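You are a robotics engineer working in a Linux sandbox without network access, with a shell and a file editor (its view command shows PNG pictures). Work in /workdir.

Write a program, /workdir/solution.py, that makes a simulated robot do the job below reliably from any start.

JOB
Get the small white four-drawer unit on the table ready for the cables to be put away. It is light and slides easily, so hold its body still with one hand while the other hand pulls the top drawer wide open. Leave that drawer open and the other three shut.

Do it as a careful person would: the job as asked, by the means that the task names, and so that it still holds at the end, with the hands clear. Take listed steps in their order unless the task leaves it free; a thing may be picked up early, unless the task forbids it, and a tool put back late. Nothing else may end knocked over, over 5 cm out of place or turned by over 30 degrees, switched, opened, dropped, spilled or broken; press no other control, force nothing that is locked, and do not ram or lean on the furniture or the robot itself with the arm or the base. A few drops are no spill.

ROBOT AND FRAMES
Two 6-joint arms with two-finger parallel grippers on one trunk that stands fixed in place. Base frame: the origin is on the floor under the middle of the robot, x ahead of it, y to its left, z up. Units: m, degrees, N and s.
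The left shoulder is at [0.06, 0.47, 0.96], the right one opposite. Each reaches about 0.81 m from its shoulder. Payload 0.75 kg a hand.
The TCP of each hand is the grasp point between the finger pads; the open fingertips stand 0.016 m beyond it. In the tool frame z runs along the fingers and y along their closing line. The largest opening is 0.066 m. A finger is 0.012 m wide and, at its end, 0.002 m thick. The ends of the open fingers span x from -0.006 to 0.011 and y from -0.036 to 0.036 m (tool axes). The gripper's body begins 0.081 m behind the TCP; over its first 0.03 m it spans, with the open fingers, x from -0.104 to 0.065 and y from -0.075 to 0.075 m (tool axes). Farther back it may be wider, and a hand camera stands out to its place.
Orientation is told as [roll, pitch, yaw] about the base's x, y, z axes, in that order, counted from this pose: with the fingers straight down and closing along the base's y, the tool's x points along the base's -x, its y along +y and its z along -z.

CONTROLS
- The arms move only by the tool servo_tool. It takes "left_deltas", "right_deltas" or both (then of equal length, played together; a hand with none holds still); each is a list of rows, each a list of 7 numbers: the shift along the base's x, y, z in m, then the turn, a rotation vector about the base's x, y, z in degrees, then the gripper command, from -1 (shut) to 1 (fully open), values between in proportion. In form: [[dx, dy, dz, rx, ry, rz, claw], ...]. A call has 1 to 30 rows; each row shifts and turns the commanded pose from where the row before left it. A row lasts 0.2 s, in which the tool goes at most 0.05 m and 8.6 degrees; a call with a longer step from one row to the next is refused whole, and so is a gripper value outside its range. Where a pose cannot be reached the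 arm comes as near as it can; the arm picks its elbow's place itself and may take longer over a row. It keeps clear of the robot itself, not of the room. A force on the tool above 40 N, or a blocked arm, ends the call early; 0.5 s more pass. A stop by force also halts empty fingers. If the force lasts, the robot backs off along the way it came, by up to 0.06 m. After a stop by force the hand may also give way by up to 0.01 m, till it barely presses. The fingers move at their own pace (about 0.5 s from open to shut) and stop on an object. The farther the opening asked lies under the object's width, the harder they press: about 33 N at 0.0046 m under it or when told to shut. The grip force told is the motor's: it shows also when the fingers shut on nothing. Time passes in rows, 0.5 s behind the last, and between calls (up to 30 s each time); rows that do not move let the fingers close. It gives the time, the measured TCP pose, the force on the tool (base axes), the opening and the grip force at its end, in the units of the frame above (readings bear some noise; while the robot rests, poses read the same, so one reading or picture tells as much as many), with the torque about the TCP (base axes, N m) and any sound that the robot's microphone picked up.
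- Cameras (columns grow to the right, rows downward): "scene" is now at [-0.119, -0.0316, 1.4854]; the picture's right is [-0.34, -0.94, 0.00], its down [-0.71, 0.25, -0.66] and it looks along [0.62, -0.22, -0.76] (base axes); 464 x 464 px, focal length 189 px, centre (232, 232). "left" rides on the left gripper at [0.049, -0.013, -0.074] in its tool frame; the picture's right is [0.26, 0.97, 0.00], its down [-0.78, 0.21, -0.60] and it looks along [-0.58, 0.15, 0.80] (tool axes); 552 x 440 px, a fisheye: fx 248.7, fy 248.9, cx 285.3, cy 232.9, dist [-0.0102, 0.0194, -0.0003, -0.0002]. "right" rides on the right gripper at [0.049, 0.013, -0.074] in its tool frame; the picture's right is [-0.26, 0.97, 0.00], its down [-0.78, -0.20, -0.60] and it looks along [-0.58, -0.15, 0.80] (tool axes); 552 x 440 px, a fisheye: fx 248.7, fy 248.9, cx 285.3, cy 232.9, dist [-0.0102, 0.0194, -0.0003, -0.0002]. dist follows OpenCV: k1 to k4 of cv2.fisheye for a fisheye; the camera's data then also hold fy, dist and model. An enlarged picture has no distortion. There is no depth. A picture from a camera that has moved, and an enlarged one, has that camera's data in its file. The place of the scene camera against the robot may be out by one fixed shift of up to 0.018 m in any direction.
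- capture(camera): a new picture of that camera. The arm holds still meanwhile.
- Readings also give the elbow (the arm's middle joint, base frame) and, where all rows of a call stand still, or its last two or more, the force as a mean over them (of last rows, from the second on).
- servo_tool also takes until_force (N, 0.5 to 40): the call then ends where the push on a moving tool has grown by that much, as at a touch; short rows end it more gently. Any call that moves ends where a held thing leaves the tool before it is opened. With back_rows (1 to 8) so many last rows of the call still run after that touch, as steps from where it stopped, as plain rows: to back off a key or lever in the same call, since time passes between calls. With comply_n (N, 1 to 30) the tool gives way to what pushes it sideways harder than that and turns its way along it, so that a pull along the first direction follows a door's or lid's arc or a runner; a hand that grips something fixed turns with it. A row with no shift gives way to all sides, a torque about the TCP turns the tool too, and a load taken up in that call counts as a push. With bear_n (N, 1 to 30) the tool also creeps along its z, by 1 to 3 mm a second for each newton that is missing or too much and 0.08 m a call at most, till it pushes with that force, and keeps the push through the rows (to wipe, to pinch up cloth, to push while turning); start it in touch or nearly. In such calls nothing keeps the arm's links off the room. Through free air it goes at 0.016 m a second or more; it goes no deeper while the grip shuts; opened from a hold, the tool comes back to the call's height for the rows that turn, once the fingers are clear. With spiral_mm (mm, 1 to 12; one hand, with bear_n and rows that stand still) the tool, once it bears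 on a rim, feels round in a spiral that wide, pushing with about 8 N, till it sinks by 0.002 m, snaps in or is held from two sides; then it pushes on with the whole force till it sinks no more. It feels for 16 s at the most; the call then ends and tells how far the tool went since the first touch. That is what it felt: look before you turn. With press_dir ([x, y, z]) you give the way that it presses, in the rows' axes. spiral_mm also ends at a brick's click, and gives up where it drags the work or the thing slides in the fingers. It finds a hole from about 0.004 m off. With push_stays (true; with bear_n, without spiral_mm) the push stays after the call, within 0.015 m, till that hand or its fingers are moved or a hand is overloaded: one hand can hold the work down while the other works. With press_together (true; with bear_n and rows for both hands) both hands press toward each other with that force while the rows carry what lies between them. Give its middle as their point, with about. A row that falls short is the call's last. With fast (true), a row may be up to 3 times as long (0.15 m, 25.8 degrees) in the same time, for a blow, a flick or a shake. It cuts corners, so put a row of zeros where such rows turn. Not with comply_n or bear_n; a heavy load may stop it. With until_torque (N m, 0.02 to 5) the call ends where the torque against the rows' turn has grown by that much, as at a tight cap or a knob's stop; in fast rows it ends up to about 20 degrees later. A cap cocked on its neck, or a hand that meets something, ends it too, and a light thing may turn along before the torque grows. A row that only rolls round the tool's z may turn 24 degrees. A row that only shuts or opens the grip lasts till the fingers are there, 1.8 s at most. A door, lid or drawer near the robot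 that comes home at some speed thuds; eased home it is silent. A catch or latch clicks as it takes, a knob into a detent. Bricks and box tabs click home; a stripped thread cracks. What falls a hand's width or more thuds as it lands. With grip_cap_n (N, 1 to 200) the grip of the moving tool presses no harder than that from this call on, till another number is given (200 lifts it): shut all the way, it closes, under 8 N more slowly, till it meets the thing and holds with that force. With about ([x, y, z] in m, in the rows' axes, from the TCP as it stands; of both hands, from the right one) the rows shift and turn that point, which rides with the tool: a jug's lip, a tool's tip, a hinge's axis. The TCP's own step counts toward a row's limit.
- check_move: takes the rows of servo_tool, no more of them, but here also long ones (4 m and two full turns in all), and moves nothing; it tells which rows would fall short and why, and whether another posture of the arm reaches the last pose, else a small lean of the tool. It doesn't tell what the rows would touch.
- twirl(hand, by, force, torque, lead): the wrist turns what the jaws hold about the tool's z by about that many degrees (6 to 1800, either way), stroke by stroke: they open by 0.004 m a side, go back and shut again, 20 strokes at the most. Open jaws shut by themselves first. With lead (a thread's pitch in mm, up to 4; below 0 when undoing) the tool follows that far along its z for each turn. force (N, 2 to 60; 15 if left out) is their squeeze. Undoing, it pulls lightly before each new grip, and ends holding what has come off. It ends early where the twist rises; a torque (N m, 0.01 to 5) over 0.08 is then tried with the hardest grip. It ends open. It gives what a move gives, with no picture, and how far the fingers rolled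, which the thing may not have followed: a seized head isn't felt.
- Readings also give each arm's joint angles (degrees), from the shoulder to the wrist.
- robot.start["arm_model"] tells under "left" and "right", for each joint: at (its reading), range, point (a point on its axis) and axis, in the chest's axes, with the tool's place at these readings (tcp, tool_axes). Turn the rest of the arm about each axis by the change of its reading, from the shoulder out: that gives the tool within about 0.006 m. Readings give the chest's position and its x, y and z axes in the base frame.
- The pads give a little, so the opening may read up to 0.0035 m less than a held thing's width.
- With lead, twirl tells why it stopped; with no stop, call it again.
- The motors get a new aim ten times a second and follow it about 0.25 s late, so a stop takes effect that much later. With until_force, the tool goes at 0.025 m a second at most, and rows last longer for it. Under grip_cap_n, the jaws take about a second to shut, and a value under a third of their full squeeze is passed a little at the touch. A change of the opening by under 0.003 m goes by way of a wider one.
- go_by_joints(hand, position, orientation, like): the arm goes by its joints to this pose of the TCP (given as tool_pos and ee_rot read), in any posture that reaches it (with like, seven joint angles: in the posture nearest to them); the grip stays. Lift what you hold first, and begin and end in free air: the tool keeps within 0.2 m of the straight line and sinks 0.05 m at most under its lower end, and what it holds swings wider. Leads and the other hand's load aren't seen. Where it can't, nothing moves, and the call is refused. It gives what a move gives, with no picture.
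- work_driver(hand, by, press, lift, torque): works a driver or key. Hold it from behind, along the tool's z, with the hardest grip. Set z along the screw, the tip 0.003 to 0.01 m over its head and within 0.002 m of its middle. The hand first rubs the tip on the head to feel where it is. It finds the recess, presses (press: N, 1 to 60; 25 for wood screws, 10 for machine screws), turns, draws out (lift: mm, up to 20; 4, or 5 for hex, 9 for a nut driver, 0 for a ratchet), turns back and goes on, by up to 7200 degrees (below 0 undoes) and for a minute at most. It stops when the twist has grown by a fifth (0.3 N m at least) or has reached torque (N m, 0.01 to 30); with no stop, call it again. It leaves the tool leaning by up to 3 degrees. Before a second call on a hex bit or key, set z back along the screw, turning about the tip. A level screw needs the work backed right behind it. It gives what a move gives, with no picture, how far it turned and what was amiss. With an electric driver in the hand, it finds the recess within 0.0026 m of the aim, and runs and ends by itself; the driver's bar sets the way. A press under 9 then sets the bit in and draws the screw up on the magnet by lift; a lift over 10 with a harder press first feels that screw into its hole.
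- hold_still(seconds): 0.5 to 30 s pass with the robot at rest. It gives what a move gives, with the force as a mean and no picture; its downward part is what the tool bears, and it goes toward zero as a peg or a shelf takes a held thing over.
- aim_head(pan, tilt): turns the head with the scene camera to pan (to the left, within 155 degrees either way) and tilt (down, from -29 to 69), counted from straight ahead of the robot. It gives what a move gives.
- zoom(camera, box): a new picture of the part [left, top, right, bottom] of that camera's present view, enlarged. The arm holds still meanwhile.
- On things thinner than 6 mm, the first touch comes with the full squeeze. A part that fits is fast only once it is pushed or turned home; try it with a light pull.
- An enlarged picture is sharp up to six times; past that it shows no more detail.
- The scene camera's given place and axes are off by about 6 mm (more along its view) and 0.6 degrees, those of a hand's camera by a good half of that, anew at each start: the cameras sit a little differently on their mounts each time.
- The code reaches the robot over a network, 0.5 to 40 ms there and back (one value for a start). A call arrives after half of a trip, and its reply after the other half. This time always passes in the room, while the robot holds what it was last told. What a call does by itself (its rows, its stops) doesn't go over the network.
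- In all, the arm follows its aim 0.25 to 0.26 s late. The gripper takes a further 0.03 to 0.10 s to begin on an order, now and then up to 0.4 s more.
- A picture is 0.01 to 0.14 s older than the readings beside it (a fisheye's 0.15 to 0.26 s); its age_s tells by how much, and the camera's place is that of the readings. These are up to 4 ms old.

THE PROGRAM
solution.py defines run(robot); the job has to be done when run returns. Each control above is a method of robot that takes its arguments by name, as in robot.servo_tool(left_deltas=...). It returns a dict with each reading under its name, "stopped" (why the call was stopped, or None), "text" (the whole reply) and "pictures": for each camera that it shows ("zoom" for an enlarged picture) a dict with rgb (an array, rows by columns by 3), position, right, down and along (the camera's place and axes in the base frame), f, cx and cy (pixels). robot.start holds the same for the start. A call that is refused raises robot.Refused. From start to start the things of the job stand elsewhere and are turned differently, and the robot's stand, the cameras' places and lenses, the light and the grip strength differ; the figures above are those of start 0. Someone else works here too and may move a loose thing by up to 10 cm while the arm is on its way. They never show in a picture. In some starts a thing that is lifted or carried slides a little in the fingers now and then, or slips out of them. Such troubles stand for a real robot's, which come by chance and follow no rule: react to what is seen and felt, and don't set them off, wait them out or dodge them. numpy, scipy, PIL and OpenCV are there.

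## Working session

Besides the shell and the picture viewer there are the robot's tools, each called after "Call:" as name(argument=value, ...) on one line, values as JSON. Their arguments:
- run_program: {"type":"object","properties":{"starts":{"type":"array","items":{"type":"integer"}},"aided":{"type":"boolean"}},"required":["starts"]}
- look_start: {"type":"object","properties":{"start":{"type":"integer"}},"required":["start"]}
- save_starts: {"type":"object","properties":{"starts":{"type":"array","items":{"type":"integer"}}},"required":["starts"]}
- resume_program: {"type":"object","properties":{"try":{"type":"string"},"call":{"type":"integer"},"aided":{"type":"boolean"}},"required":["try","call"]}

Start 0 reads:
clock: 0.0
left_tool_pos: [0.2896, 0.0179, 1.049]
left_ee_rot: [0.7, 0.4, -0.1]
left_force: [0.4, 0.9, -0.4]
left_ft_torque: [-0.04, -0.05, -0.01]
left_grip_width: 0.0662
left_finger_force: 0.0
left_joint angles: [63.1, 34.6, 0.0, 40.8, 0.0, 105.4, 63.0]
left_elbow: [0.1572, 0.2746, 1.1742]
right_tool_pos: [0.3531, -0.4635, 1.1021]
right_ee_rot: [-0.2, 0.5, -0.2]
right_force: [0.5, 0.8, 0.3]
right_ft_torque: [0.01, 0.07, 0.02]
right_grip_width: 0.0659
right_finger_force: 0.1
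right_joint angles: [1.4, -11.8, 0.0, 94.9, -0.2, 97.4, 1.5]
right_elbow: [0.0556, -0.4701, 1.2645]
chest position: [0.0002, 0.0, 0.9599]
chest axes: [[1.0, -0.0002, 0.0], [0.0002, 1.0, 0.0], [0.0, 0.0, 1.0]]
head pan, tilt: [-19.7, 49.0]
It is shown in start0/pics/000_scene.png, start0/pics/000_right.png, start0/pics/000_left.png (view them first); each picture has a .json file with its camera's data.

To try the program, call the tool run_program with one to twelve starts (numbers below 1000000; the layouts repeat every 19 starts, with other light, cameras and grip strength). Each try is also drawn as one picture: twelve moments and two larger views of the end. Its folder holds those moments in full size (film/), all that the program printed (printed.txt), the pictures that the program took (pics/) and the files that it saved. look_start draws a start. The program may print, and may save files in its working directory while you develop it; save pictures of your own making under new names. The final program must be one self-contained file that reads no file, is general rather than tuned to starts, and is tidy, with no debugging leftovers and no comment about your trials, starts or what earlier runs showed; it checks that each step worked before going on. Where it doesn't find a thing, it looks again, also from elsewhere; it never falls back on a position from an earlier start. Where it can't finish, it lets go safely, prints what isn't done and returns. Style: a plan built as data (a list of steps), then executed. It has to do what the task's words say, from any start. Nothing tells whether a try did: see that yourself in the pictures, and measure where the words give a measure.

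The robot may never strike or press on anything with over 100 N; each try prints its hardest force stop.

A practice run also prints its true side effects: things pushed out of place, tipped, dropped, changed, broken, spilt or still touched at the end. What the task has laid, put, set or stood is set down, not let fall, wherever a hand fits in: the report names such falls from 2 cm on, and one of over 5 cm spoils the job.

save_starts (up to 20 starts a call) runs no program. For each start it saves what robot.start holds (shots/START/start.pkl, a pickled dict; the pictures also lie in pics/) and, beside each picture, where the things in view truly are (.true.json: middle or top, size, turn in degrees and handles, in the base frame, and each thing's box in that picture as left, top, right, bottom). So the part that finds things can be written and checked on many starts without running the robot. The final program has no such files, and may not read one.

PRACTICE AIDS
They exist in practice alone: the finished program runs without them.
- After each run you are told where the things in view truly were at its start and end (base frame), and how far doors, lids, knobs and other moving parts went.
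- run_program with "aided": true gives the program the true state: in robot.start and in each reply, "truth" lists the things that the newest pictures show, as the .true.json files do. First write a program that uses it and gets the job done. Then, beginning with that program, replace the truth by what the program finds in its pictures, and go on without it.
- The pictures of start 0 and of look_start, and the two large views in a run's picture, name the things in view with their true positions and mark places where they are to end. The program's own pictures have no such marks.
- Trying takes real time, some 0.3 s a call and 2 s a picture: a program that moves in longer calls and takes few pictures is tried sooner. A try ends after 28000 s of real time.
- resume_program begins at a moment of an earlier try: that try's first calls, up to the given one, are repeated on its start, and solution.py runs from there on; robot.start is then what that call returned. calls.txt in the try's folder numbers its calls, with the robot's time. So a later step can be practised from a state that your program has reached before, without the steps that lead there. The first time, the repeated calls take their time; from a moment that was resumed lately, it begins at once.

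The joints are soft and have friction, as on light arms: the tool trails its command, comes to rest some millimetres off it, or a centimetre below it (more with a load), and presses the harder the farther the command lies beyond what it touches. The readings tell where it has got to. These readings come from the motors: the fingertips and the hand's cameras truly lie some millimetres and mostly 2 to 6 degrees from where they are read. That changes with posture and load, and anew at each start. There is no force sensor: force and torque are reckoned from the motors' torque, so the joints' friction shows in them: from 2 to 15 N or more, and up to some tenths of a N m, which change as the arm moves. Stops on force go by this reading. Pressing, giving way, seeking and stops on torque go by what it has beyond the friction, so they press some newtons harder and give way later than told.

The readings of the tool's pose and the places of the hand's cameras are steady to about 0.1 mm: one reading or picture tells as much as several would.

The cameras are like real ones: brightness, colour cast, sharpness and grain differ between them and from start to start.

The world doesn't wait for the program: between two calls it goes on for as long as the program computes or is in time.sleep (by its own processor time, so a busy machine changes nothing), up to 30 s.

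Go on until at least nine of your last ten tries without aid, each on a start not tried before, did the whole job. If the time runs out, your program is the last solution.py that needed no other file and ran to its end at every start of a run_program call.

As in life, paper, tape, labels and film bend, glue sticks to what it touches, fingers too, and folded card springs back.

```bash
cd /workdir; ls -laR . | head -50; cat start0/pics/*.json; nproc; free -g; python3 -c "import cv2, scipy, numpy; print(cv2.__version__, scipy.__version__, numpy.__version__)"
```

```text
.:
total 16
drwxr-xr-x  4 agent agent 4096 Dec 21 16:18 .
drwxr-xr-x 22 root  root  4096 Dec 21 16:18 ..
drwxr-xr-x  2 agent agent 4096 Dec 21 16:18 pics
drwxr-xr-x  3 agent agent 4096 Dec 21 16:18 start0

./pics:
total 8
drwxr-xr-x 2 agent agent 4096 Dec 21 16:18 .
drwxr-xr-x 4 agent agent 4096 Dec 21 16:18 ..

./start0:
total 12
drwxr-xr-x 3 agent agent 4096 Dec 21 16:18 .
drwxr-xr-x 4 agent agent 4096 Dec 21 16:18 ..
drwxr-xr-x 2 agent agent 4096 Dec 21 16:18 pics

./start0/pics:
total 788
drwxr-xr-x 2 agent agent   4096 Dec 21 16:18 .
drwxr-xr-x 3 agent agent   4096 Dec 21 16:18 ..
-rw-r--r-- 1 agent agent    273 Jan  1  1970 000_left.json
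-rw-r--r-- 1 agent agent 254668 Jan  1  1970 000_left.png
-rw-r--r-- 1 agent agent    278 Jan  1  1970 000_right.json
-rw-r--r-- 1 agent agent 273449 Jan  1  1970 000_right.png
-rw-r--r-- 1 agent agent    199 Jan  1  1970 000_scene.json
-rw-r--r-- 1 agent agent 251966 Jan  1  1970 000_scene.png
{"position": [0.241, 0.0042, 1.1232], "right": [-0.2544, 0.967, 0.0126], "down": [0.779, 0.1972, 0.5952], "along": [0.5731, 0.1613, -0.8034], "f": 248.7, "cx": 285.3, "cy": 232.9, "fy": 248.9, "dist": [-0.0102, 0.0194, -0.0003, -0.0002], "model": "fisheye", "age_s": 0.228}{"position": [0.3046, -0.4512, 1.1771], "right": [0.2592, 0.9658, -0.0067], "down": [0.7791, -0.2049, 0.5925], "along": [0.5709, -0.1588, -0.8055], "f": 248.7, "cx": 285.3, "cy": 232.9, "fy": 248.9, "dist": [-0.0102, 0.0194, -0.0003, -0.0002], "model": "fisheye", "age_s": 0.22}{"position": [-0.119, -0.0316, 1.4854], "right": [-0.3376, -0.9413, 0.0], "down": [-0.7107, 0.2549, -0.6557], "along": [0.6173, -0.2214, -0.755], "f": 189.0, "cx": 232.0, "cy": 232.0, "age_s": 0.036}2
               total        used        free      shared  buff/cache   available
Mem:               3           0           3           0           0           3
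Swap:              0           0           0
4.12.0 1.16.1 2.3.5
```

View /workdir/start0/pics/000_scene.png

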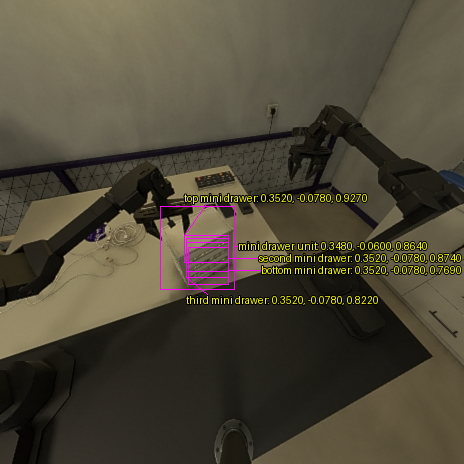

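View /workdir/start0/pics/000_right.png

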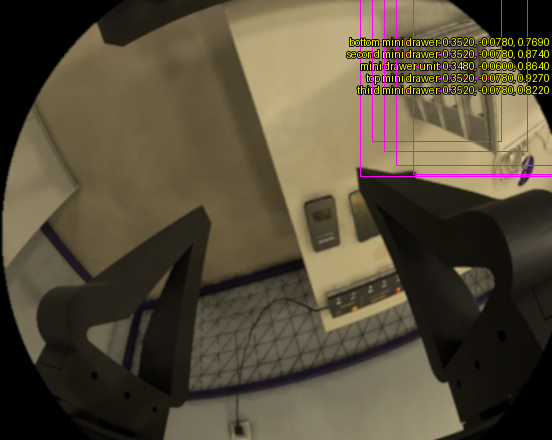

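View /workdir/start0/pics/000_left.png

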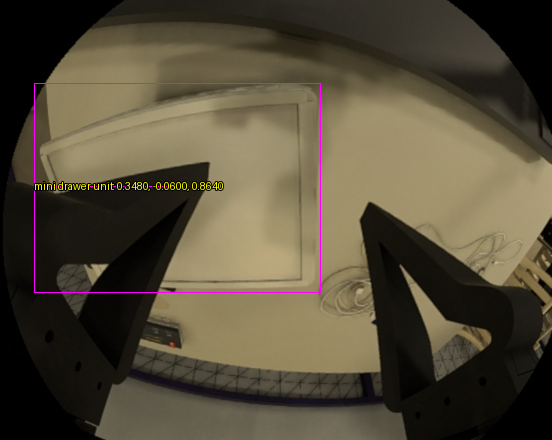

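Call:
save_starts(starts=[0,1,2,3,4,5,6,7,8,9,10,11,12,13,14,15,16,17,18])

```text
shots/0: start.pkl, pics/000_scene.true.json, pics/000_right.true.json, pics/000_left.true.json
shots/1: start.pkl, pics/000_scene.true.json, pics/000_right.true.json, pics/000_left.true.json
shots/2: start.pkl, pics/000_scene.true.json, pics/000_right.true.json, pics/000_left.true.json
shots/3: start.pkl, pics/000_scene.true.json, pics/000_right.true.json, pics/000_left.true.json
shots/4: start.pkl, pics/000_scene.true.json, pics/000_right.true.json, pics/000_left.true.json
shots/5: start.pkl, pics/000_scene.true.json, pics/000_right.true.json, pics/000_left.true.json
shots/6: start.pkl, pics/000_scene.true.json, pics/000_right.true.json, pics/000_left.true.json
shots/7: start.pkl, pics/000_scene.true.json, pics/000_right.true.json, pics/000_left.true.json
shots/8: start.pkl, pics/000_scene.true.json, pics/000_right.true.json, pics/000_left.true.json
shots/9: start.pkl, pics/000_scene.true.json, pics/000_right.true.json, pics/000_left.true.json
shots/10: start.pkl, pics/000_scene.true.json, pics/000_right.true.json, pics/000_left.true.json
shots/11: start.pkl, pics/000_scene.true.json, pics/000_right.true.json, pics/000_left.true.json
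shots/12: start.pkl, pics/000_scene.true.json, pics/000_right.true.json, pics/000_left.true.json
shots/13: start.pkl, pics/000_scene.true.json, pics/000_right.true.json, pics/000_left.true.json
shots/14: start.pkl, pics/000_scene.true.json, pics/000_right.true.json, pics/000_left.true.json
shots/15: start.pkl, pics/000_scene.true.json, pics/000_right.true.json, pics/000_left.true.json
shots/16: start.pkl, pics/000_scene.true.json, pics/000_right.true.json, pics/000_left.true.json
shots/17: start.pkl, pics/000_scene.true.json, pics/000_right.true.json, pics/000_left.true.json
shots/18: start.pkl, pics/000_scene.true.json, pics/000_right.true.json, pics/000_left.true.json
```

Call:
look_start(start=1)

```text
clock: 0.0
left_tool_pos: [0.2802, 0.073, 1.0498]
left_ee_rot: [0.6, 0.4, -0.1]
left_force: [-0.4, 0.2, 0.1]
left_ft_torque: [-0.02, -0.04, -0.04]
left_grip_width: 0.0659
left_finger_force: 0.1
left_joint angles: [60.9, 19.8, 0.0, 64.9, 0.1, 96.0, 60.8]
left_elbow: [0.1357, 0.3343, 1.2196]
right_tool_pos: [0.2932, -0.1991, 1.1136]
right_ee_rot: [-0.4, 0.3, 0.1]
right_force: [0.0, 0.0, -1.2]
right_ft_torque: [0.04, -0.08, -0.03]
right_grip_width: 0.0658
right_finger_force: 0.0
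right_joint angles: [49.3, 0.9, 0.0, 78.7, 0.0, 101.0, 49.1]
right_elbow: [0.1032, -0.4228, 1.2611]
chest position: [0.0001, 0.0001, 0.9599]
chest axes: [[1.0, 0.0, 0.0], [0.0, 1.0, 0.0], [0.0, 0.0, 1.0]]
head pan, tilt: [-10.9, 41.7]
pictures: runs/002_start1/pics/000_scene.png, runs/002_start1/pics/000_right.png, runs/002_start1/pics/000_left.png
```

```bash
cd /workdir; ls shots/0 shots/0/pics; cat shots/0/pics/000_scene.true.json; echo; python3 -c "
import pickle
d=pickle.load(open('shots/0/start.pkl','rb'))
for k,v in d.items():
    if k=='pictures':
        for c,p in v.items(): print(c,{a:(b if a!='rgb' else b.shape) for a,b in p.items()})
    else: print(k,':',v)
"
```

```text
shots/0:
pics
start.pkl

shots/0/pics:
000_left.json
000_left.png
000_left.true.json
000_right.json
000_right.png
000_right.true.json
000_scene.json
000_scene.png
000_scene.true.json
{"time_s": 0.0, "things": [{"name": "mini drawer unit", "centre": [0.348, -0.06, 0.864], "size": [0.156, 0.224, 0.229], "yaw": 15.0, "tilt": 0, "foot_top_z": [0.75, 0.979], "box": [160, 206, 234, 289]}, {"name": "top mini drawer", "centre": [0.352, -0.078, 0.927], "handles": [[0.379, -0.177, 0.944]], "moves": "slides", "axis": [0.26, -0.97, 0.0], "now": 0.0, "shut_open": [0.0, 0.15], "box": [184, 235, 228, 262]}, {"name": "second mini drawer", "centre": [0.352, -0.078, 0.874], "handles": [[0.379, -0.177, 0.892]], "moves": "slides", "axis": [0.26, -0.97, 0.0], "now": 0.0, "shut_open": [0.0, 0.15], "box": [186, 238, 228, 271]}, {"name": "third mini drawer", "centre": [0.352, -0.078, 0.822], "handles": [[0.379, -0.177, 0.839]], "moves": "slides", "axis": [0.26, -0.97, 0.0], "now": 0.0, "shut_open": [0.0, 0.15], "box": [186, 242, 228, 277]}, {"name": "bottom mini drawer", "centre": [0.352, -0.078, 0.769], "handles":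 [[0.379, -0.177, 0.787]], "moves": "slides", "axis": [0.26, -0.97, 0.0], "now": 0.0, "shut_open": [0.0, 0.15], "box": [188, 247, 228, 284]}]}
stopped : None
text : clock: 0.0
left_tool_pos: [0.2896, 0.0179, 1.049]
left_ee_rot: [0.7, 0.4, -0.1]
left_force: [0.4, 0.9, -0.4]
left_ft_torque: [-0.04, -0.05, -0.01]
left_grip_width: 0.0662
left_finger_force: 0.0
left_joint angles: [63.1, 34.6, 0.0, 40.8, 0.0, 105.4, 63.0]
left_elbow: [0.1572, 0.2746, 1.1742]
right_tool_pos: [0.3531, -0.4635, 1.1021]
right_ee_rot: [-0.2, 0.5, -0.2]
right_force: [0.5, 0.8, 0.3]
right_ft_torque: [0.01, 0.07, 0.02]
right_grip_width: 0.0659
right_finger_force: 0.1
right_joint angles: [1.4, -11.8, 0.0, 94.9, -0.2, 97.4, 1.5]
right_elbow: [0.0556, -0.4701, 1.2645]
chest position: [0.0002, 0.0, 0.9599]
chest axes: [[1.0, -0.0002, 0.0], [0.0002, 1.0, 0.0], [0.0, 0.0, 1.0]]
head pan, tilt: [-19.7, 49.0]
clock : 0.0
left_tool_pos : [0.2896, 0.0179, 1.049]
left_ee_rot : [0.7, 0.4, -0.1]
left_force : [0.4, 0.9, -0.4]
left_ft_torque : [-0.04, -0.05, -0.01]
left_grip_width : 0.0662
left_finger_force : 0.0
left_joint angles : [63.1, 34.6, 0.0, 40.8, 0.0, 105.4, 63.0]
left_elbow : [0.1572, 0.2746, 1.1742]
right_tool_pos : [0.3531, -0.4635, 1.1021]
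right_ee_rot : [-0.2, 0.5, -0.2]
right_force : [0.5, 0.8, 0.3]
right_ft_torque : [0.01, 0.07, 0.02]
right_grip_width : 0.0659
right_finger_force : 0.1
right_joint angles : [1.4, -11.8, 0.0, 94.9, -0.2, 97.4, 1.5]
right_elbow : [0.0556, -0.4701, 1.2645]
chest position : [0.0002, 0.0, 0.9599]
chest axes : [[1.0, -0.0002, 0.0], [0.0002, 1.0, 0.0], [0.0, 0.0, 1.0]]
head pan, tilt : [-19.7, 49.0]
scene {'position': array([-0.119 , -0.0316,  1.4854]), 'right': array([-0.3376, -0.9413,  0.    ]), 'down': array([-0.7107,  0.2549, -0.6557]), 'along': array([ 0.6173, -0.2214, -0.755 ]), 'f': 189.0, 'cx': 232.0, 'cy': 232.0, 'age_s': 0.036, 'rgb': (464, 464, 3)}
right {'position': array([ 0.3046, -0.4512,  1.1771]), 'right': array([ 0.2592,  0.9658, -0.0067]), 'down': array([ 0.7791, -0.2049,  0.5925]), 'along': array([ 0.5709, -0.1588, -0.8055]), 'f': 248.7, 'cx': 285.3, 'cy': 232.9, 'fy': 248.9, 'dist': array([-0.0102,  0.0194, -0.0003, -0.0002]), 'model': 'fisheye', 'age_s': 0.22, 'rgb': (440, 552, 3)}
left {'position': array([0.241 , 0.0042, 1.1232]), 'right': array([-0.2544,  0.967 ,  0.0126]), 'down': array([0.779 , 0.1972, 0.5952]), 'along': array([ 0.5731,  0.1613, -0.8034]), 'f': 248.7, 'cx': 285.3, 'cy': 232.9, 'fy': 248.9, 'dist': array([-0.0102,  0.0194, -0.0003, -0.0002]), 'model': 'fisheye', 'age_s': 0.228, 'rgb': (440, 552, 3)}
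arm_model : {'left': {'at': [63.08, 34.59, 0.0, 40.84, 0.04, 105.38, 62.99], 'range': [[-175.0, 175.0], [-104.0, 70.0], [0.0, 0.0], [2.0, 178.0], [-175.0, 175.0], [-105.0, 126.0], [-175.0, 175.0]], 'point': [[0.06, 0.47, -0.048], [0.06, 0.47, 0.0], [0.06, 0.47, 0.0], [0.1593, 0.2744, 0.2132], [0.247, 0.1018, 0.2635], [0.2908, 0.0155, 0.2886], [0.29, 0.0168, 0.1839]], 'axis': [[0.0, 0.0, -1.0], [0.8916, 0.4528, 0.0], [0.0, 0.0, 0.0], [0.8916, 0.4528, 0.0], [-0.4382, 0.8629, -0.2516], [0.8917, 0.4526, -0.0007], [0.007, -0.0123, 0.9999]], 'slides': [False, False, False, False, False, False, False], 'tcp': [0.2895, 0.018, 0.0889], 'tool_axes': [[-1.0, 0.0009, 0.0063], [0.001, 0.9999, 0.0123], [-0.0062, 0.0123, -0.9999]]}, 'right': {'at': [1.44, -11.76, 0.0, 94.89, -0.23, 97.38, 1.52], 'range': [[-175.0, 175.0], [-104.0, 70.0], [0.0, 0.0], [2.0, 178.0], [-175.0, 175.0], [-105.0, 126.0], [-175.0, 175.0]], 'point': [[0.06, -0.47, -0.0481], [0.06, -0.47, 0.0], [0.06, -0.47, 0.0], [0.0572, -0.4701, 0.3058], [0.2557, -0.4651, 0.3297], [0.3549, -0.4626, 0.3417], [0.354, -0.463, 0.237]], 'axis': [[0.0, 0.0, 1.0], [-0.0251, 0.9997, 0.0], [0.0, 0.0, 0.0], [-0.0251, 0.9997, 0.0], [0.9925, 0.025, 0.1195], [-0.0247, 0.9997, -0.0039], [-0.0089, -0.0042, -1.0]], 'slides': [False, False, False, False, False, False, False], 'tcp': [0.3532, -0.4634, 0.142], 'tool_axes': [[-1.0, 0.0027, 0.0081], [0.0027, 1.0, -0.0042], [-0.0081, -0.0042, -1.0]]}}
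```

```bash
cd /workdir; python3 -c "
import pickle,json
for s in range(19):
    d=pickle.load(open(f'shots/{s}/start.pkl','rb'))
    t=json.load(open(f'shots/{s}/pics/000_scene.true.json'))
    print(s,d['left_tool_pos'],d['right_tool_pos'],d['head pan, tilt'] if 'head pan, tilt' in d else None, d['pictures']['scene']['position'], d['pictures']['scene']['f'])
    print('   ',json.dumps(t)[:700])
"
```

```text
0 [0.2896, 0.0179, 1.049] [0.3531, -0.4635, 1.1021] [-19.7, 49.0] [-0.119  -0.0316  1.4854] 189.0
    {"time_s": 0.0, "things": [{"name": "mini drawer unit", "centre": [0.348, -0.06, 0.864], "size": [0.156, 0.224, 0.229], "yaw": 15.0, "tilt": 0, "foot_top_z": [0.75, 0.979], "box": [160, 206, 234, 289]}, {"name": "top mini drawer", "centre": [0.352, -0.078, 0.927], "handles": [[0.379, -0.177, 0.944]], "moves": "slides", "axis": [0.26, -0.97, 0.0], "now": 0.0, "shut_open": [0.0, 0.15], "box": [184, 235, 228, 262]}, {"name": "second mini drawer", "centre": [0.352, -0.078, 0.874], "handles": [[0.379, -0.177, 0.892]], "moves": "slides", "axis": [0.26, -0.97, 0.0], "now": 0.0, "shut_open": [0.0, 0.15], "box": [186, 238, 228, 271]}, {"name": "third mini drawer", "centre": [0.352, -0.078, 0.822], "h
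1 [0.2802, 0.073, 1.0498] [0.2932, -0.1991, 1.1136] [-10.9, 41.7] [-0.1073 -0.0192  1.4978] 230.3
    {"time_s": 0.0, "things": [{"name": "mini drawer unit", "centre": [0.409, 0.028, 0.864], "size": [0.156, 0.224, 0.229], "yaw": 3.0, "tilt": 0, "foot_top_z": [0.75, 0.979], "box": [154, 232, 231, 320]}, {"name": "top mini drawer", "centre": [0.41, 0.009, 0.927], "handles": [[0.415, -0.093, 0.944]], "moves": "slides", "axis": [0.05, -1.0, 0.0], "now": 0.0, "shut_open": [0.0, 0.15], "box": [163, 249, 230, 289]}, {"name": "second mini drawer", "centre": [0.41, 0.009, 0.874], "handles": [[0.415, -0.093, 0.892]], "moves": "slides", "axis": [0.05, -1.0, 0.0], "now": 0.0, "shut_open": [0.0, 0.15], "box": [165, 272, 230, 298]}, {"name": "third mini drawer", "centre": [0.41, 0.009, 0.822], "handles": 
2 [0.2953, 0.1956, 1.1348] [0.282, -0.0698, 1.0928] [11.1, 53.6] [-0.121   0.0169  1.4782] 182.4
    {"time_s": 0.0, "things": [{"name": "mini drawer unit", "centre": [0.499, 0.042, 0.864], "size": [0.156, 0.224, 0.229], "yaw": -109.0, "tilt": 0, "foot_top_z": [0.75, 0.979], "box": [227, 169, 279, 241]}, {"name": "top mini drawer", "centre": [0.481, 0.048, 0.927], "handles": [[0.385, 0.082, 0.944]], "moves": "slides", "axis": [-0.94, 0.33, 0.0], "now": 0.0, "shut_open": [0.0, 0.15], "box": [227, 198, 269, 220]}, {"name": "second mini drawer", "centre": [0.481, 0.048, 0.874], "handles": [[0.385, 0.082, 0.892]], "moves": "slides", "axis": [-0.94, 0.33, 0.0], "now": 0.0, "shut_open": [0.0, 0.15], "box": [227, 206, 270, 227]}, {"name": "third mini drawer", "centre": [0.481, 0.048, 0.822], "hand
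3 [0.3519, 0.2265, 1.0511] [0.3514, -0.6878, 1.0353] [0.6, 40.4] [-1.0410e-01  1.0000e-03  1.5002e+00] 210.5
    {"time_s": 0.0, "things": [{"name": "mini drawer unit", "centre": [0.491, 0.012, 0.864], "size": [0.156, 0.224, 0.229], "yaw": -104.0, "tilt": 0, "foot_top_z": [0.75, 0.979], "box": [200, 216, 255, 298]}, {"name": "top mini drawer", "centre": [0.473, 0.017, 0.927], "handles": [[0.374, 0.043, 0.944]], "moves": "slides", "axis": [-0.97, 0.25, 0.0], "now": 0.0, "shut_open": [0.0, 0.15], "box": [201, 234, 253, 273]}, {"name": "second mini drawer", "centre": [0.473, 0.017, 0.874], "handles": [[0.374, 0.043, 0.892]], "moves": "slides", "axis": [-0.97, 0.25, 0.0], "now": 0.0, "shut_open": [0.0, 0.15], "box": [203, 251, 250, 282]}, {"name": "third mini drawer", "centre": [0.473, 0.017, 0.822], "hand
4 [0.3392, 0.1038, 1.0491] [0.3367, -0.2489, 1.0799] [-8.1, 48.0] [-0.1131 -0.0134  1.4871] 209.7
    {"time_s": 0.0, "things": [{"name": "mini drawer unit", "centre": [0.459, -0.013, 0.864], "size": [0.156, 0.224, 0.229], "yaw": 39.0, "tilt": 0, "foot_top_z": [0.75, 0.979], "box": [174, 189, 247, 275]}, {"name": "top mini drawer", "centre": [0.471, -0.027, 0.927], "handles": [[0.536, -0.106, 0.944]], "moves": "slides", "axis": [0.63, -0.77, 0.0], "now": 0.0, "shut_open": [0.0, 0.15], "box": [178, 212, 246, 244]}, {"name": "second mini drawer", "centre": [0.471, -0.027, 0.874], "handles": [[0.536, -0.106, 0.892]], "moves": "slides", "axis": [0.63, -0.77, 0.0], "now": 0.0, "shut_open": [0.0, 0.15], "box": [181, 218, 246, 253]}, {"name": "third mini drawer", "centre": [0.471, -0.027, 0.822], "
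5 [0.327, 0.1354, 1.0502] [0.3532, -0.2229, 1.0745] [6.5, 36.0] [-0.1009  0.0121  1.5083] 241.2
    {"time_s": 0.0, "things": [{"name": "mini drawer unit", "centre": [0.629, 0.032, 0.864], "size": [0.156, 0.224, 0.229], "yaw": -35.0, "tilt": 0, "foot_top_z": [0.75, 0.979], "box": [214, 214, 286, 299]}, {"name": "top mini drawer", "centre": [0.618, 0.017, 0.927], "handles": [[0.559, -0.067, 0.944]], "moves": "slides", "axis": [-0.57, -0.82, 0.0], "now": 0.0, "shut_open": [0.0, 0.15], "box": [219, 235, 285, 269]}, {"name": "second mini drawer", "centre": [0.618, 0.017, 0.874], "handles": [[0.559, -0.067, 0.892]], "moves": "slides", "axis": [-0.57, -0.82, 0.0], "now": 0.0, "shut_open": [0.0, 0.15], "box": [229, 240, 284, 279]}, {"name": "third mini drawer", "centre": [0.618, 0.017, 0.822], "h
6 [0.2614, 0.126, 1.0923] [0.2769, -0.0862, 1.1086] [11.7, 48.8] [-0.1151  0.019   1.4858] 231.5
    {"time_s": 0.0, "things": [{"name": "mini drawer unit", "centre": [0.369, 0.09, 0.864], "size": [0.156, 0.224, 0.229], "yaw": 47.0, "tilt": 0, "foot_top_z": [0.75, 0.979], "box": [196, 194, 283, 292]}, {"name": "top mini drawer", "centre": [0.383, 0.077, 0.927], "handles": [[0.458, 0.007, 0.944]], "moves": "slides", "axis": [0.73, -0.69, 0.0], "now": 0.0, "shut_open": [0.0, 0.15], "box": [200, 227, 276, 259]}, {"name": "second mini drawer", "centre": [0.383, 0.077, 0.874], "handles": [[0.458, 0.007, 0.892]], "moves": "slides", "axis": [0.73, -0.69, 0.0], "now": 0.0, "shut_open": [0.0, 0.15], "box": [201, 231, 274, 268]}, {"name": "third mini drawer", "centre": [0.383, 0.077, 0.822], "handles
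7 [0.3492, 0.3104, 1.1108] [0.2804, -0.0742, 1.0499] [-5.0, 45.0] [-0.1091 -0.0085  1.4922] 184.4
    {"time_s": 0.0, "things": [{"name": "mini drawer unit", "centre": [0.453, 0.012, 0.864], "size": [0.156, 0.224, 0.229], "yaw": 163.0, "tilt": 0, "foot_top_z": [0.75, 0.979], "box": [176, 211, 238, 276]}, {"name": "top mini drawer", "centre": [0.458, 0.03, 0.927], "handles": [[0.489, 0.127, 0.944]], "moves": "slides", "axis": [0.3, 0.95, 0.0], "now": 0.0, "shut_open": [0.0, 0.15], "box": [178, 238, 234, 251]}, {"name": "second mini drawer", "centre": [0.458, 0.03, 0.874], "handles": [[0.489, 0.127, 0.892]], "moves": "slides", "axis": [0.3, 0.95, 0.0], "now": 0.0, "shut_open": [0.0, 0.15], "box": [180, 241, 235, 259]}, {"name": "third mini drawer", "centre": [0.458, 0.03, 0.822], "handles": [[
8 [0.3044, 0.2866, 1.1542] [0.2867, -0.0438, 1.082] [-2.5, 39.5] [-0.1034 -0.0046  1.5019] 187.6
    {"time_s": 0.0, "things": [{"name": "mini drawer unit", "centre": [0.435, 0.033, 0.864], "size": [0.156, 0.224, 0.229], "yaw": 172.0, "tilt": 0, "foot_top_z": [0.75, 0.979], "box": [182, 233, 243, 297]}, {"name": "top mini drawer", "centre": [0.438, 0.052, 0.927], "handles": [[0.452, 0.153, 0.944]], "moves": "slides", "axis": [0.14, 0.99, 0.0], "now": 0.0, "shut_open": [0.0, 0.15], "box": [185, 249, 235, 271]}, {"name": "second mini drawer", "centre": [0.438, 0.052, 0.874], "handles": [[0.452, 0.153, 0.892]], "moves": "slides", "axis": [0.14, 0.99, 0.0], "now": 0.0, "shut_open": [0.0, 0.15], "box": [186, 263, 235, 280]}, {"name": "third mini drawer", "centre": [0.438, 0.052, 0.822], "handles
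9 [0.3547, 0.6833, 1.0372] [0.3113, -0.1683, 1.0513] [4.1, 48.4] [-0.113   0.0068  1.4864] 186.7
    {"time_s": 0.0, "things": [{"name": "mini drawer unit", "centre": [0.574, 0.029, 0.864], "size": [0.156, 0.224, 0.229], "yaw": 23.0, "tilt": 0, "foot_top_z": [0.75, 0.979], "box": [209, 177, 267, 241]}, {"name": "top mini drawer", "centre": [0.581, 0.012, 0.927], "handles": [[0.621, -0.082, 0.944]], "moves": "slides", "axis": [0.39, -0.92, 0.0], "now": 0.0, "shut_open": [0.0, 0.15], "box": [211, 195, 266, 215]}, {"name": "thin white cable usb-c plug", "centre": [0.527, 0.658, 0.753], "size": [0.011, 0.006, 0.029], "yaw": 4.0, "tilt": 90, "foot_top_z": [0.75, 0.756]}, {"name": "thin white cable", "centre": [0.56, 0.607, 0.752], "corners": [[0.71, 0.607, 0.754], [0.466, 0.742, 0.751], [0.444, 
10 [0.3263, 0.1387, 1.0499] [0.2663, -0.1154, 1.0719] [-3.8, 55.0] [-0.1214 -0.0057  1.4761] 231.9
    {"time_s": 0.0, "things": [{"name": "mini drawer unit", "centre": [0.343, -0.08, 0.864], "size": [0.156, 0.224, 0.229], "yaw": 168.0, "tilt": 0, "foot_top_z": [0.75, 0.979], "box": [206, 179, 288, 264]}, {"name": "top mini drawer", "centre": [0.347, -0.062, 0.927], "handles": [[0.369, 0.038, 0.944]], "moves": "slides", "axis": [0.21, 0.98, 0.0], "now": 0.0, "shut_open": [0.0, 0.15], "box": [206, 199, 278, 235]}, {"name": "second mini drawer", "centre": [0.347, -0.062, 0.874], "handles": [[0.369, 0.038, 0.892]], "moves": "slides", "axis": [0.21, 0.98, 0.0], "now": 0.0, "shut_open": [0.0, 0.15], "box": [209, 222, 278, 244]}, {"name": "third mini drawer", "centre": [0.347, -0.062, 0.822], "hand
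11 [0.3635, 0.2081, 1.0507] [0.3328, -0.1196, 1.0499] [-11.5, 45.0] [-0.1108 -0.0196  1.4922] 193.0
    {"time_s": 0.0, "things": [{"name": "mini drawer unit", "centre": [0.464, 0.004, 0.864], "size": [0.156, 0.224, 0.229], "yaw": -111.0, "tilt": 0, "foot_top_z": [0.75, 0.979], "box": [168, 205, 224, 280]}, {"name": "top mini drawer", "centre": [0.446, 0.01, 0.927], "handles": [[0.351, 0.047, 0.944]], "moves": "slides", "axis": [-0.93, 0.36, 0.0], "now": 0.0, "shut_open": [0.0, 0.15], "box": [170, 222, 220, 258]}, {"name": "second mini drawer", "centre": [0.446, 0.01, 0.874], "handles": [[0.351, 0.047, 0.892]], "moves": "slides", "axis": [-0.93, 0.36, 0.0], "now": 0.0, "shut_open": [0.0, 0.15], "box": [173, 227, 221, 266]}, {"name": "third mini drawer", "centre": [0.446, 0.01, 0.822], "handles
12 [0.3996, 0.2845, 1.0508] [0.2904, -0.0045, 1.0494] [1.7, 61.7] [-0.131   0.0022  1.4666] 182.8
    {"time_s": 0.0, "things": [{"name": "mini drawer unit", "centre": [0.335, 0.005, 0.864], "size": [0.156, 0.224, 0.229], "yaw": 166.0, "tilt": 0, "foot_top_z": [0.75, 0.979], "box": [198, 163, 270, 239]}, {"name": "top mini drawer", "centre": [0.34, 0.023, 0.927], "handles": [[0.364, 0.122, 0.944]], "moves": "slides", "axis": [0.24, 0.97, 0.0], "now": 0.0, "shut_open": [0.0, 0.15], "box": [199, 182, 255, 215]}, {"name": "second mini drawer", "centre": [0.34, 0.023, 0.874], "handles": [[0.364, 0.122, 0.892]], "moves": "slides", "axis": [0.24, 0.97, 0.0], "now": 0.0, "shut_open": [0.0, 0.15], "box": [201, 199, 253, 223]}, {"name": "third mini drawer", "centre": [0.34, 0.023, 0.822], "handles": 
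13 [0.3959, 0.4707, 1.0364] [0.301, -0.2912, 1.1456] [-18.0, 47.0] [-0.1158 -0.0296  1.4887] 230.6
    {"time_s": 0.0, "things": [{"name": "mini drawer unit", "centre": [0.414, -0.065, 0.864], "size": [0.156, 0.224, 0.229], "yaw": -31.0, "tilt": 0, "foot_top_z": [0.75, 0.979], "box": [149, 203, 231, 287]}, {"name": "top mini drawer", "centre": [0.404, -0.081, 0.927], "handles": [[0.352, -0.169, 0.944]], "moves": "slides", "axis": [-0.51, -0.86, 0.0], "now": 0.0, "shut_open": [0.0, 0.15], "box": [157, 219, 230, 260]}, {"name": "grey cable", "centre": [0.539, 0.429, 0.753], "corners": [[0.61, 0.375, 0.754], [0.601, 0.566, 0.754], [0.462, 0.536, 0.753], [0.485, 0.273, 0.752]], "top_z": 0.757, "box": [23, 249, 109, 298]}, {"name": "thin white cable", "centre": [0.56, 0.557, 0.752], "corners": [[0
14 [0.2991, 0.1904, 1.1206] [0.3719, -0.6567, 1.0352] [-4.9, 44.9] [-0.109  -0.0084  1.4924] 226.8
    {"time_s": 0.0, "things": [{"name": "mini drawer unit", "centre": [0.541, 0.004, 0.864], "size": [0.156, 0.224, 0.229], "yaw": 176.0, "tilt": 0, "foot_top_z": [0.75, 0.979], "box": [184, 194, 249, 262]}, {"name": "top mini drawer", "centre": [0.543, 0.023, 0.927], "handles": [[0.55, 0.125, 0.944]], "moves": "slides", "axis": [0.07, 1.0, 0.0], "now": 0.0, "shut_open": [0.0, 0.15], "box": [184, 211, 242, 232]}, {"name": "second mini drawer", "centre": [0.543, 0.023, 0.874], "handles": [[0.55, 0.125, 0.892]], "moves": "slides", "axis": [0.07, 1.0, 0.0], "now": 0.0, "shut_open": [0.0, 0.15], "box": [187, 224, 242, 244]}, {"name": "third mini drawer", "centre": [0.543, 0.023, 0.822], "handles": [
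15 [0.3787, 0.2574, 1.051] [0.281, -0.0717, 1.05] [-2.3, 43.6] [-0.1074 -0.004   1.4946] 229.3
    {"time_s": 0.0, "things": [{"name": "mini drawer unit", "centre": [0.569, -0.001, 0.864], "size": [0.156, 0.224, 0.229], "yaw": -113.0, "tilt": 0, "foot_top_z": [0.75, 0.979], "box": [191, 190, 248, 275]}, {"name": "top mini drawer", "centre": [0.552, 0.006, 0.927], "handles": [[0.458, 0.047, 0.944]], "moves": "slides", "axis": [-0.92, 0.4, 0.0], "now": 0.0, "shut_open": [0.0, 0.15], "box": [191, 224, 242, 246]}, {"name": "beige cable usb-a plug", "centre": [0.503, 0.288, 0.754], "size": [0.016, 0.008, 0.036], "yaw": 132.0, "tilt": 90, "foot_top_z": [0.75, 0.758]}, {"name": "second mini drawer", "centre": [0.552, 0.006, 0.874], "handles": [[0.458, 0.047, 0.892]], "moves": "slides", "axis": [
16 [0.3989, 0.2471, 1.0504] [0.282, -0.0633, 1.0501] [20.8, 57.2] [-0.1297  0.0295  1.4729] 175.5
    {"time_s": 0.0, "things": [{"name": "mini drawer unit", "centre": [0.404, 0.057, 0.864], "size": [0.156, 0.224, 0.229], "yaw": -91.0, "tilt": 0, "foot_top_z": [0.75, 0.979], "box": [241, 173, 294, 249]}, {"name": "top mini drawer", "centre": [0.385, 0.057, 0.927], "handles": [[0.283, 0.059, 0.944]], "moves": "slides", "axis": [-1.0, 0.01, 0.0], "now": 0.0, "shut_open": [0.0, 0.15], "box": [243, 211, 282, 230]}, {"name": "second mini drawer", "centre": [0.385, 0.057, 0.874], "handles": [[0.283, 0.059, 0.892]], "moves": "slides", "axis": [-1.0, 0.01, 0.0], "now": 0.0, "shut_open": [0.0, 0.15], "box": [242, 217, 279, 237]}, {"name": "third mini drawer", "centre": [0.385, 0.057, 0.822], "handles
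17 [0.3343, 0.1179, 1.0498] [0.3856, -0.2509, 1.0506] [-16.9, 47.9] [-0.1162 -0.0276  1.4873] 214.8
    {"time_s": 0.0, "things": [{"name": "mini drawer unit", "centre": [0.406, -0.16, 0.864], "size": [0.156, 0.224, 0.229], "yaw": -165.0, "tilt": 0, "foot_top_z": [0.75, 0.979], "box": [189, 195, 266, 281]}, {"name": "top mini drawer", "centre": [0.402, -0.142, 0.927], "handles": [[0.376, -0.043, 0.944]], "moves": "slides", "axis": [-0.25, 0.97, 0.0], "now": 0.0, "shut_open": [0.0, 0.15], "box": [191, 222, 260, 255]}, {"name": "second mini drawer", "centre": [0.402, -0.142, 0.874], "handles": [[0.376, -0.043, 0.892]], "moves": "slides", "axis": [-0.25, 0.97, 0.0], "now": 0.0, "shut_open": [0.0, 0.15], "box": [192, 228, 259, 265]}, {"name": "third mini drawer", "centre": [0.402, -0.142, 0.822], 
18 [0.3956, 0.2474, 1.0504] [0.2817, -0.0685, 1.0498] [12.5, 49.6] [-0.1163  0.0201  1.4845] 220.6
    {"time_s": 0.0, "things": [{"name": "mini drawer unit", "centre": [0.529, 0.028, 0.864], "size": [0.156, 0.224, 0.229], "yaw": -93.0, "tilt": 0, "foot_top_z": [0.75, 0.979], "box": [242, 169, 295, 252]}, {"name": "top mini drawer", "centre": [0.51, 0.029, 0.927], "handles": [[0.408, 0.034, 0.944]], "moves": "slides", "axis": [-1.0, 0.05, 0.0], "now": 0.0, "shut_open": [0.0, 0.15], "box": [244, 207, 284, 225]}, {"name": "second mini drawer", "centre": [0.51, 0.029, 0.874], "handles": [[0.408, 0.034, 0.892]], "moves": "slides", "axis": [-1.0, 0.05, 0.0], "now": 0.0, "shut_open": [0.0, 0.15], "box": [243, 211, 285, 235]}, {"name": "beige cable usb-a plug", "centre": [0.503, 0.338, 0.754], "size
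```

```bash
cd /workdir; mkdir -p dev; cat > dev/ov.py <<'E'
import pickle,json,numpy as np,cv2
ims=[]
names=set()
for s in range(19):
    d=pickle.load(open(f'shots/{s}/start.pkl','rb'))
    th={}
    for c in ['scene','left','right']:
        for t in json.load(open(f'shots/{s}/pics/000_{c}.true.json'))['things']: th[t['name']]=t
    u=th['mini drawer unit']; h=th['top mini drawer']
    print(s,u['centre'],u['yaw'],h['handles'],h['axis'],'dir',round(np.degrees(np.arctan2(h['axis'][1],h['axis'][0]))))
    names|=set(th)
    im=d['pictures']['scene']['rgb'][:,:,::-1].copy()
    cv2.putText(im,str(s),(5,20),0,0.7,(0,255,255),2)
    ims.append(im)
print(names)
ims.append(np.zeros_like(ims[0]))
for k,(a,b) in enumerate([(0,9),(9,18)]):
    g=ims[a:b]
    cv2.imwrite(f'dev/ov{k}.png',np.vstack([np.hstack(g[i*3:i*3+3]) for i in range(3)]))
E
python3 dev/ov.py
```

```text
0 [0.348, -0.06, 0.864] 15.0 [[0.379, -0.177, 0.944]] [0.26, -0.97, 0.0] dir -75
1 [0.409, 0.028, 0.864] 3.0 [[0.415, -0.093, 0.944]] [0.05, -1.0, 0.0] dir -87
2 [0.499, 0.042, 0.864] -109.0 [[0.385, 0.082, 0.944]] [-0.94, 0.33, 0.0] dir 161
3 [0.491, 0.012, 0.864] -104.0 [[0.374, 0.043, 0.944]] [-0.97, 0.25, 0.0] dir 166
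4 [0.459, -0.013, 0.864] 39.0 [[0.536, -0.106, 0.944]] [0.63, -0.77, 0.0] dir -51
5 [0.629, 0.032, 0.864] -35.0 [[0.559, -0.067, 0.944]] [-0.57, -0.82, 0.0] dir -125
6 [0.369, 0.09, 0.864] 47.0 [[0.458, 0.007, 0.944]] [0.73, -0.69, 0.0] dir -43
7 [0.453, 0.012, 0.864] 163.0 [[0.489, 0.127, 0.944]] [0.3, 0.95, 0.0] dir 72
8 [0.435, 0.033, 0.864] 172.0 [[0.452, 0.153, 0.944]] [0.14, 0.99, 0.0] dir 82
9 [0.574, 0.029, 0.864] 23.0 [[0.621, -0.082, 0.944]] [0.39, -0.92, 0.0] dir -67
10 [0.343, -0.08, 0.864] 168.0 [[0.369, 0.038, 0.944]] [0.21, 0.98, 0.0] dir 78
11 [0.464, 0.004, 0.864] -111.0 [[0.351, 0.047, 0.944]] [-0.93, 0.36, 0.0] dir 159
12 [0.335, 0.005, 0.864] 166.0 [[0.364, 0.122, 0.944]] [0.24, 0.97, 0.0] dir 76
13 [0.414, -0.065, 0.864] -31.0 [[0.352, -0.169, 0.944]] [-0.51, -0.86, 0.0] dir -121
14 [0.541, 0.004, 0.864] 176.0 [[0.55, 0.125, 0.944]] [0.07, 1.0, 0.0] dir 86
15 [0.569, -0.001, 0.864] -113.0 [[0.458, 0.047, 0.944]] [-0.92, 0.4, 0.0] dir 157
16 [0.404, 0.057, 0.864] -91.0 [[0.283, 0.059, 0.944]] [-1.0, 0.01, 0.0] dir 179
17 [0.406, -0.16, 0.864] -165.0 [[0.376, -0.043, 0.944]] [-0.25, 0.97, 0.0] dir 104
18 [0.529, 0.028, 0.864] -93.0 [[0.408, 0.034, 0.944]] [-1.0, 0.05, 0.0] dir 177
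{'thin white cable', 'thick white cable usb-c plug', 'power bank', 'thick white cable usb-a plug', 'beige cable usb-a plug', 'mini drawer unit', 'black phone', 'grey cable', 'ivory cable usb-a plug', 'thin white cable usb-a plug', 'ivory cable usb-c plug', 'bottom mini drawer', 'beige cable', 'grey cable usb-c plug', 'second mini drawer', 'beige cable usb-c plug', 'blue phone', 'grey cable usb-a plug', 'thick white cable', 'third mini drawer', 'ivory cable', 'top mini drawer', 'thin white cable usb-c plug'}
```

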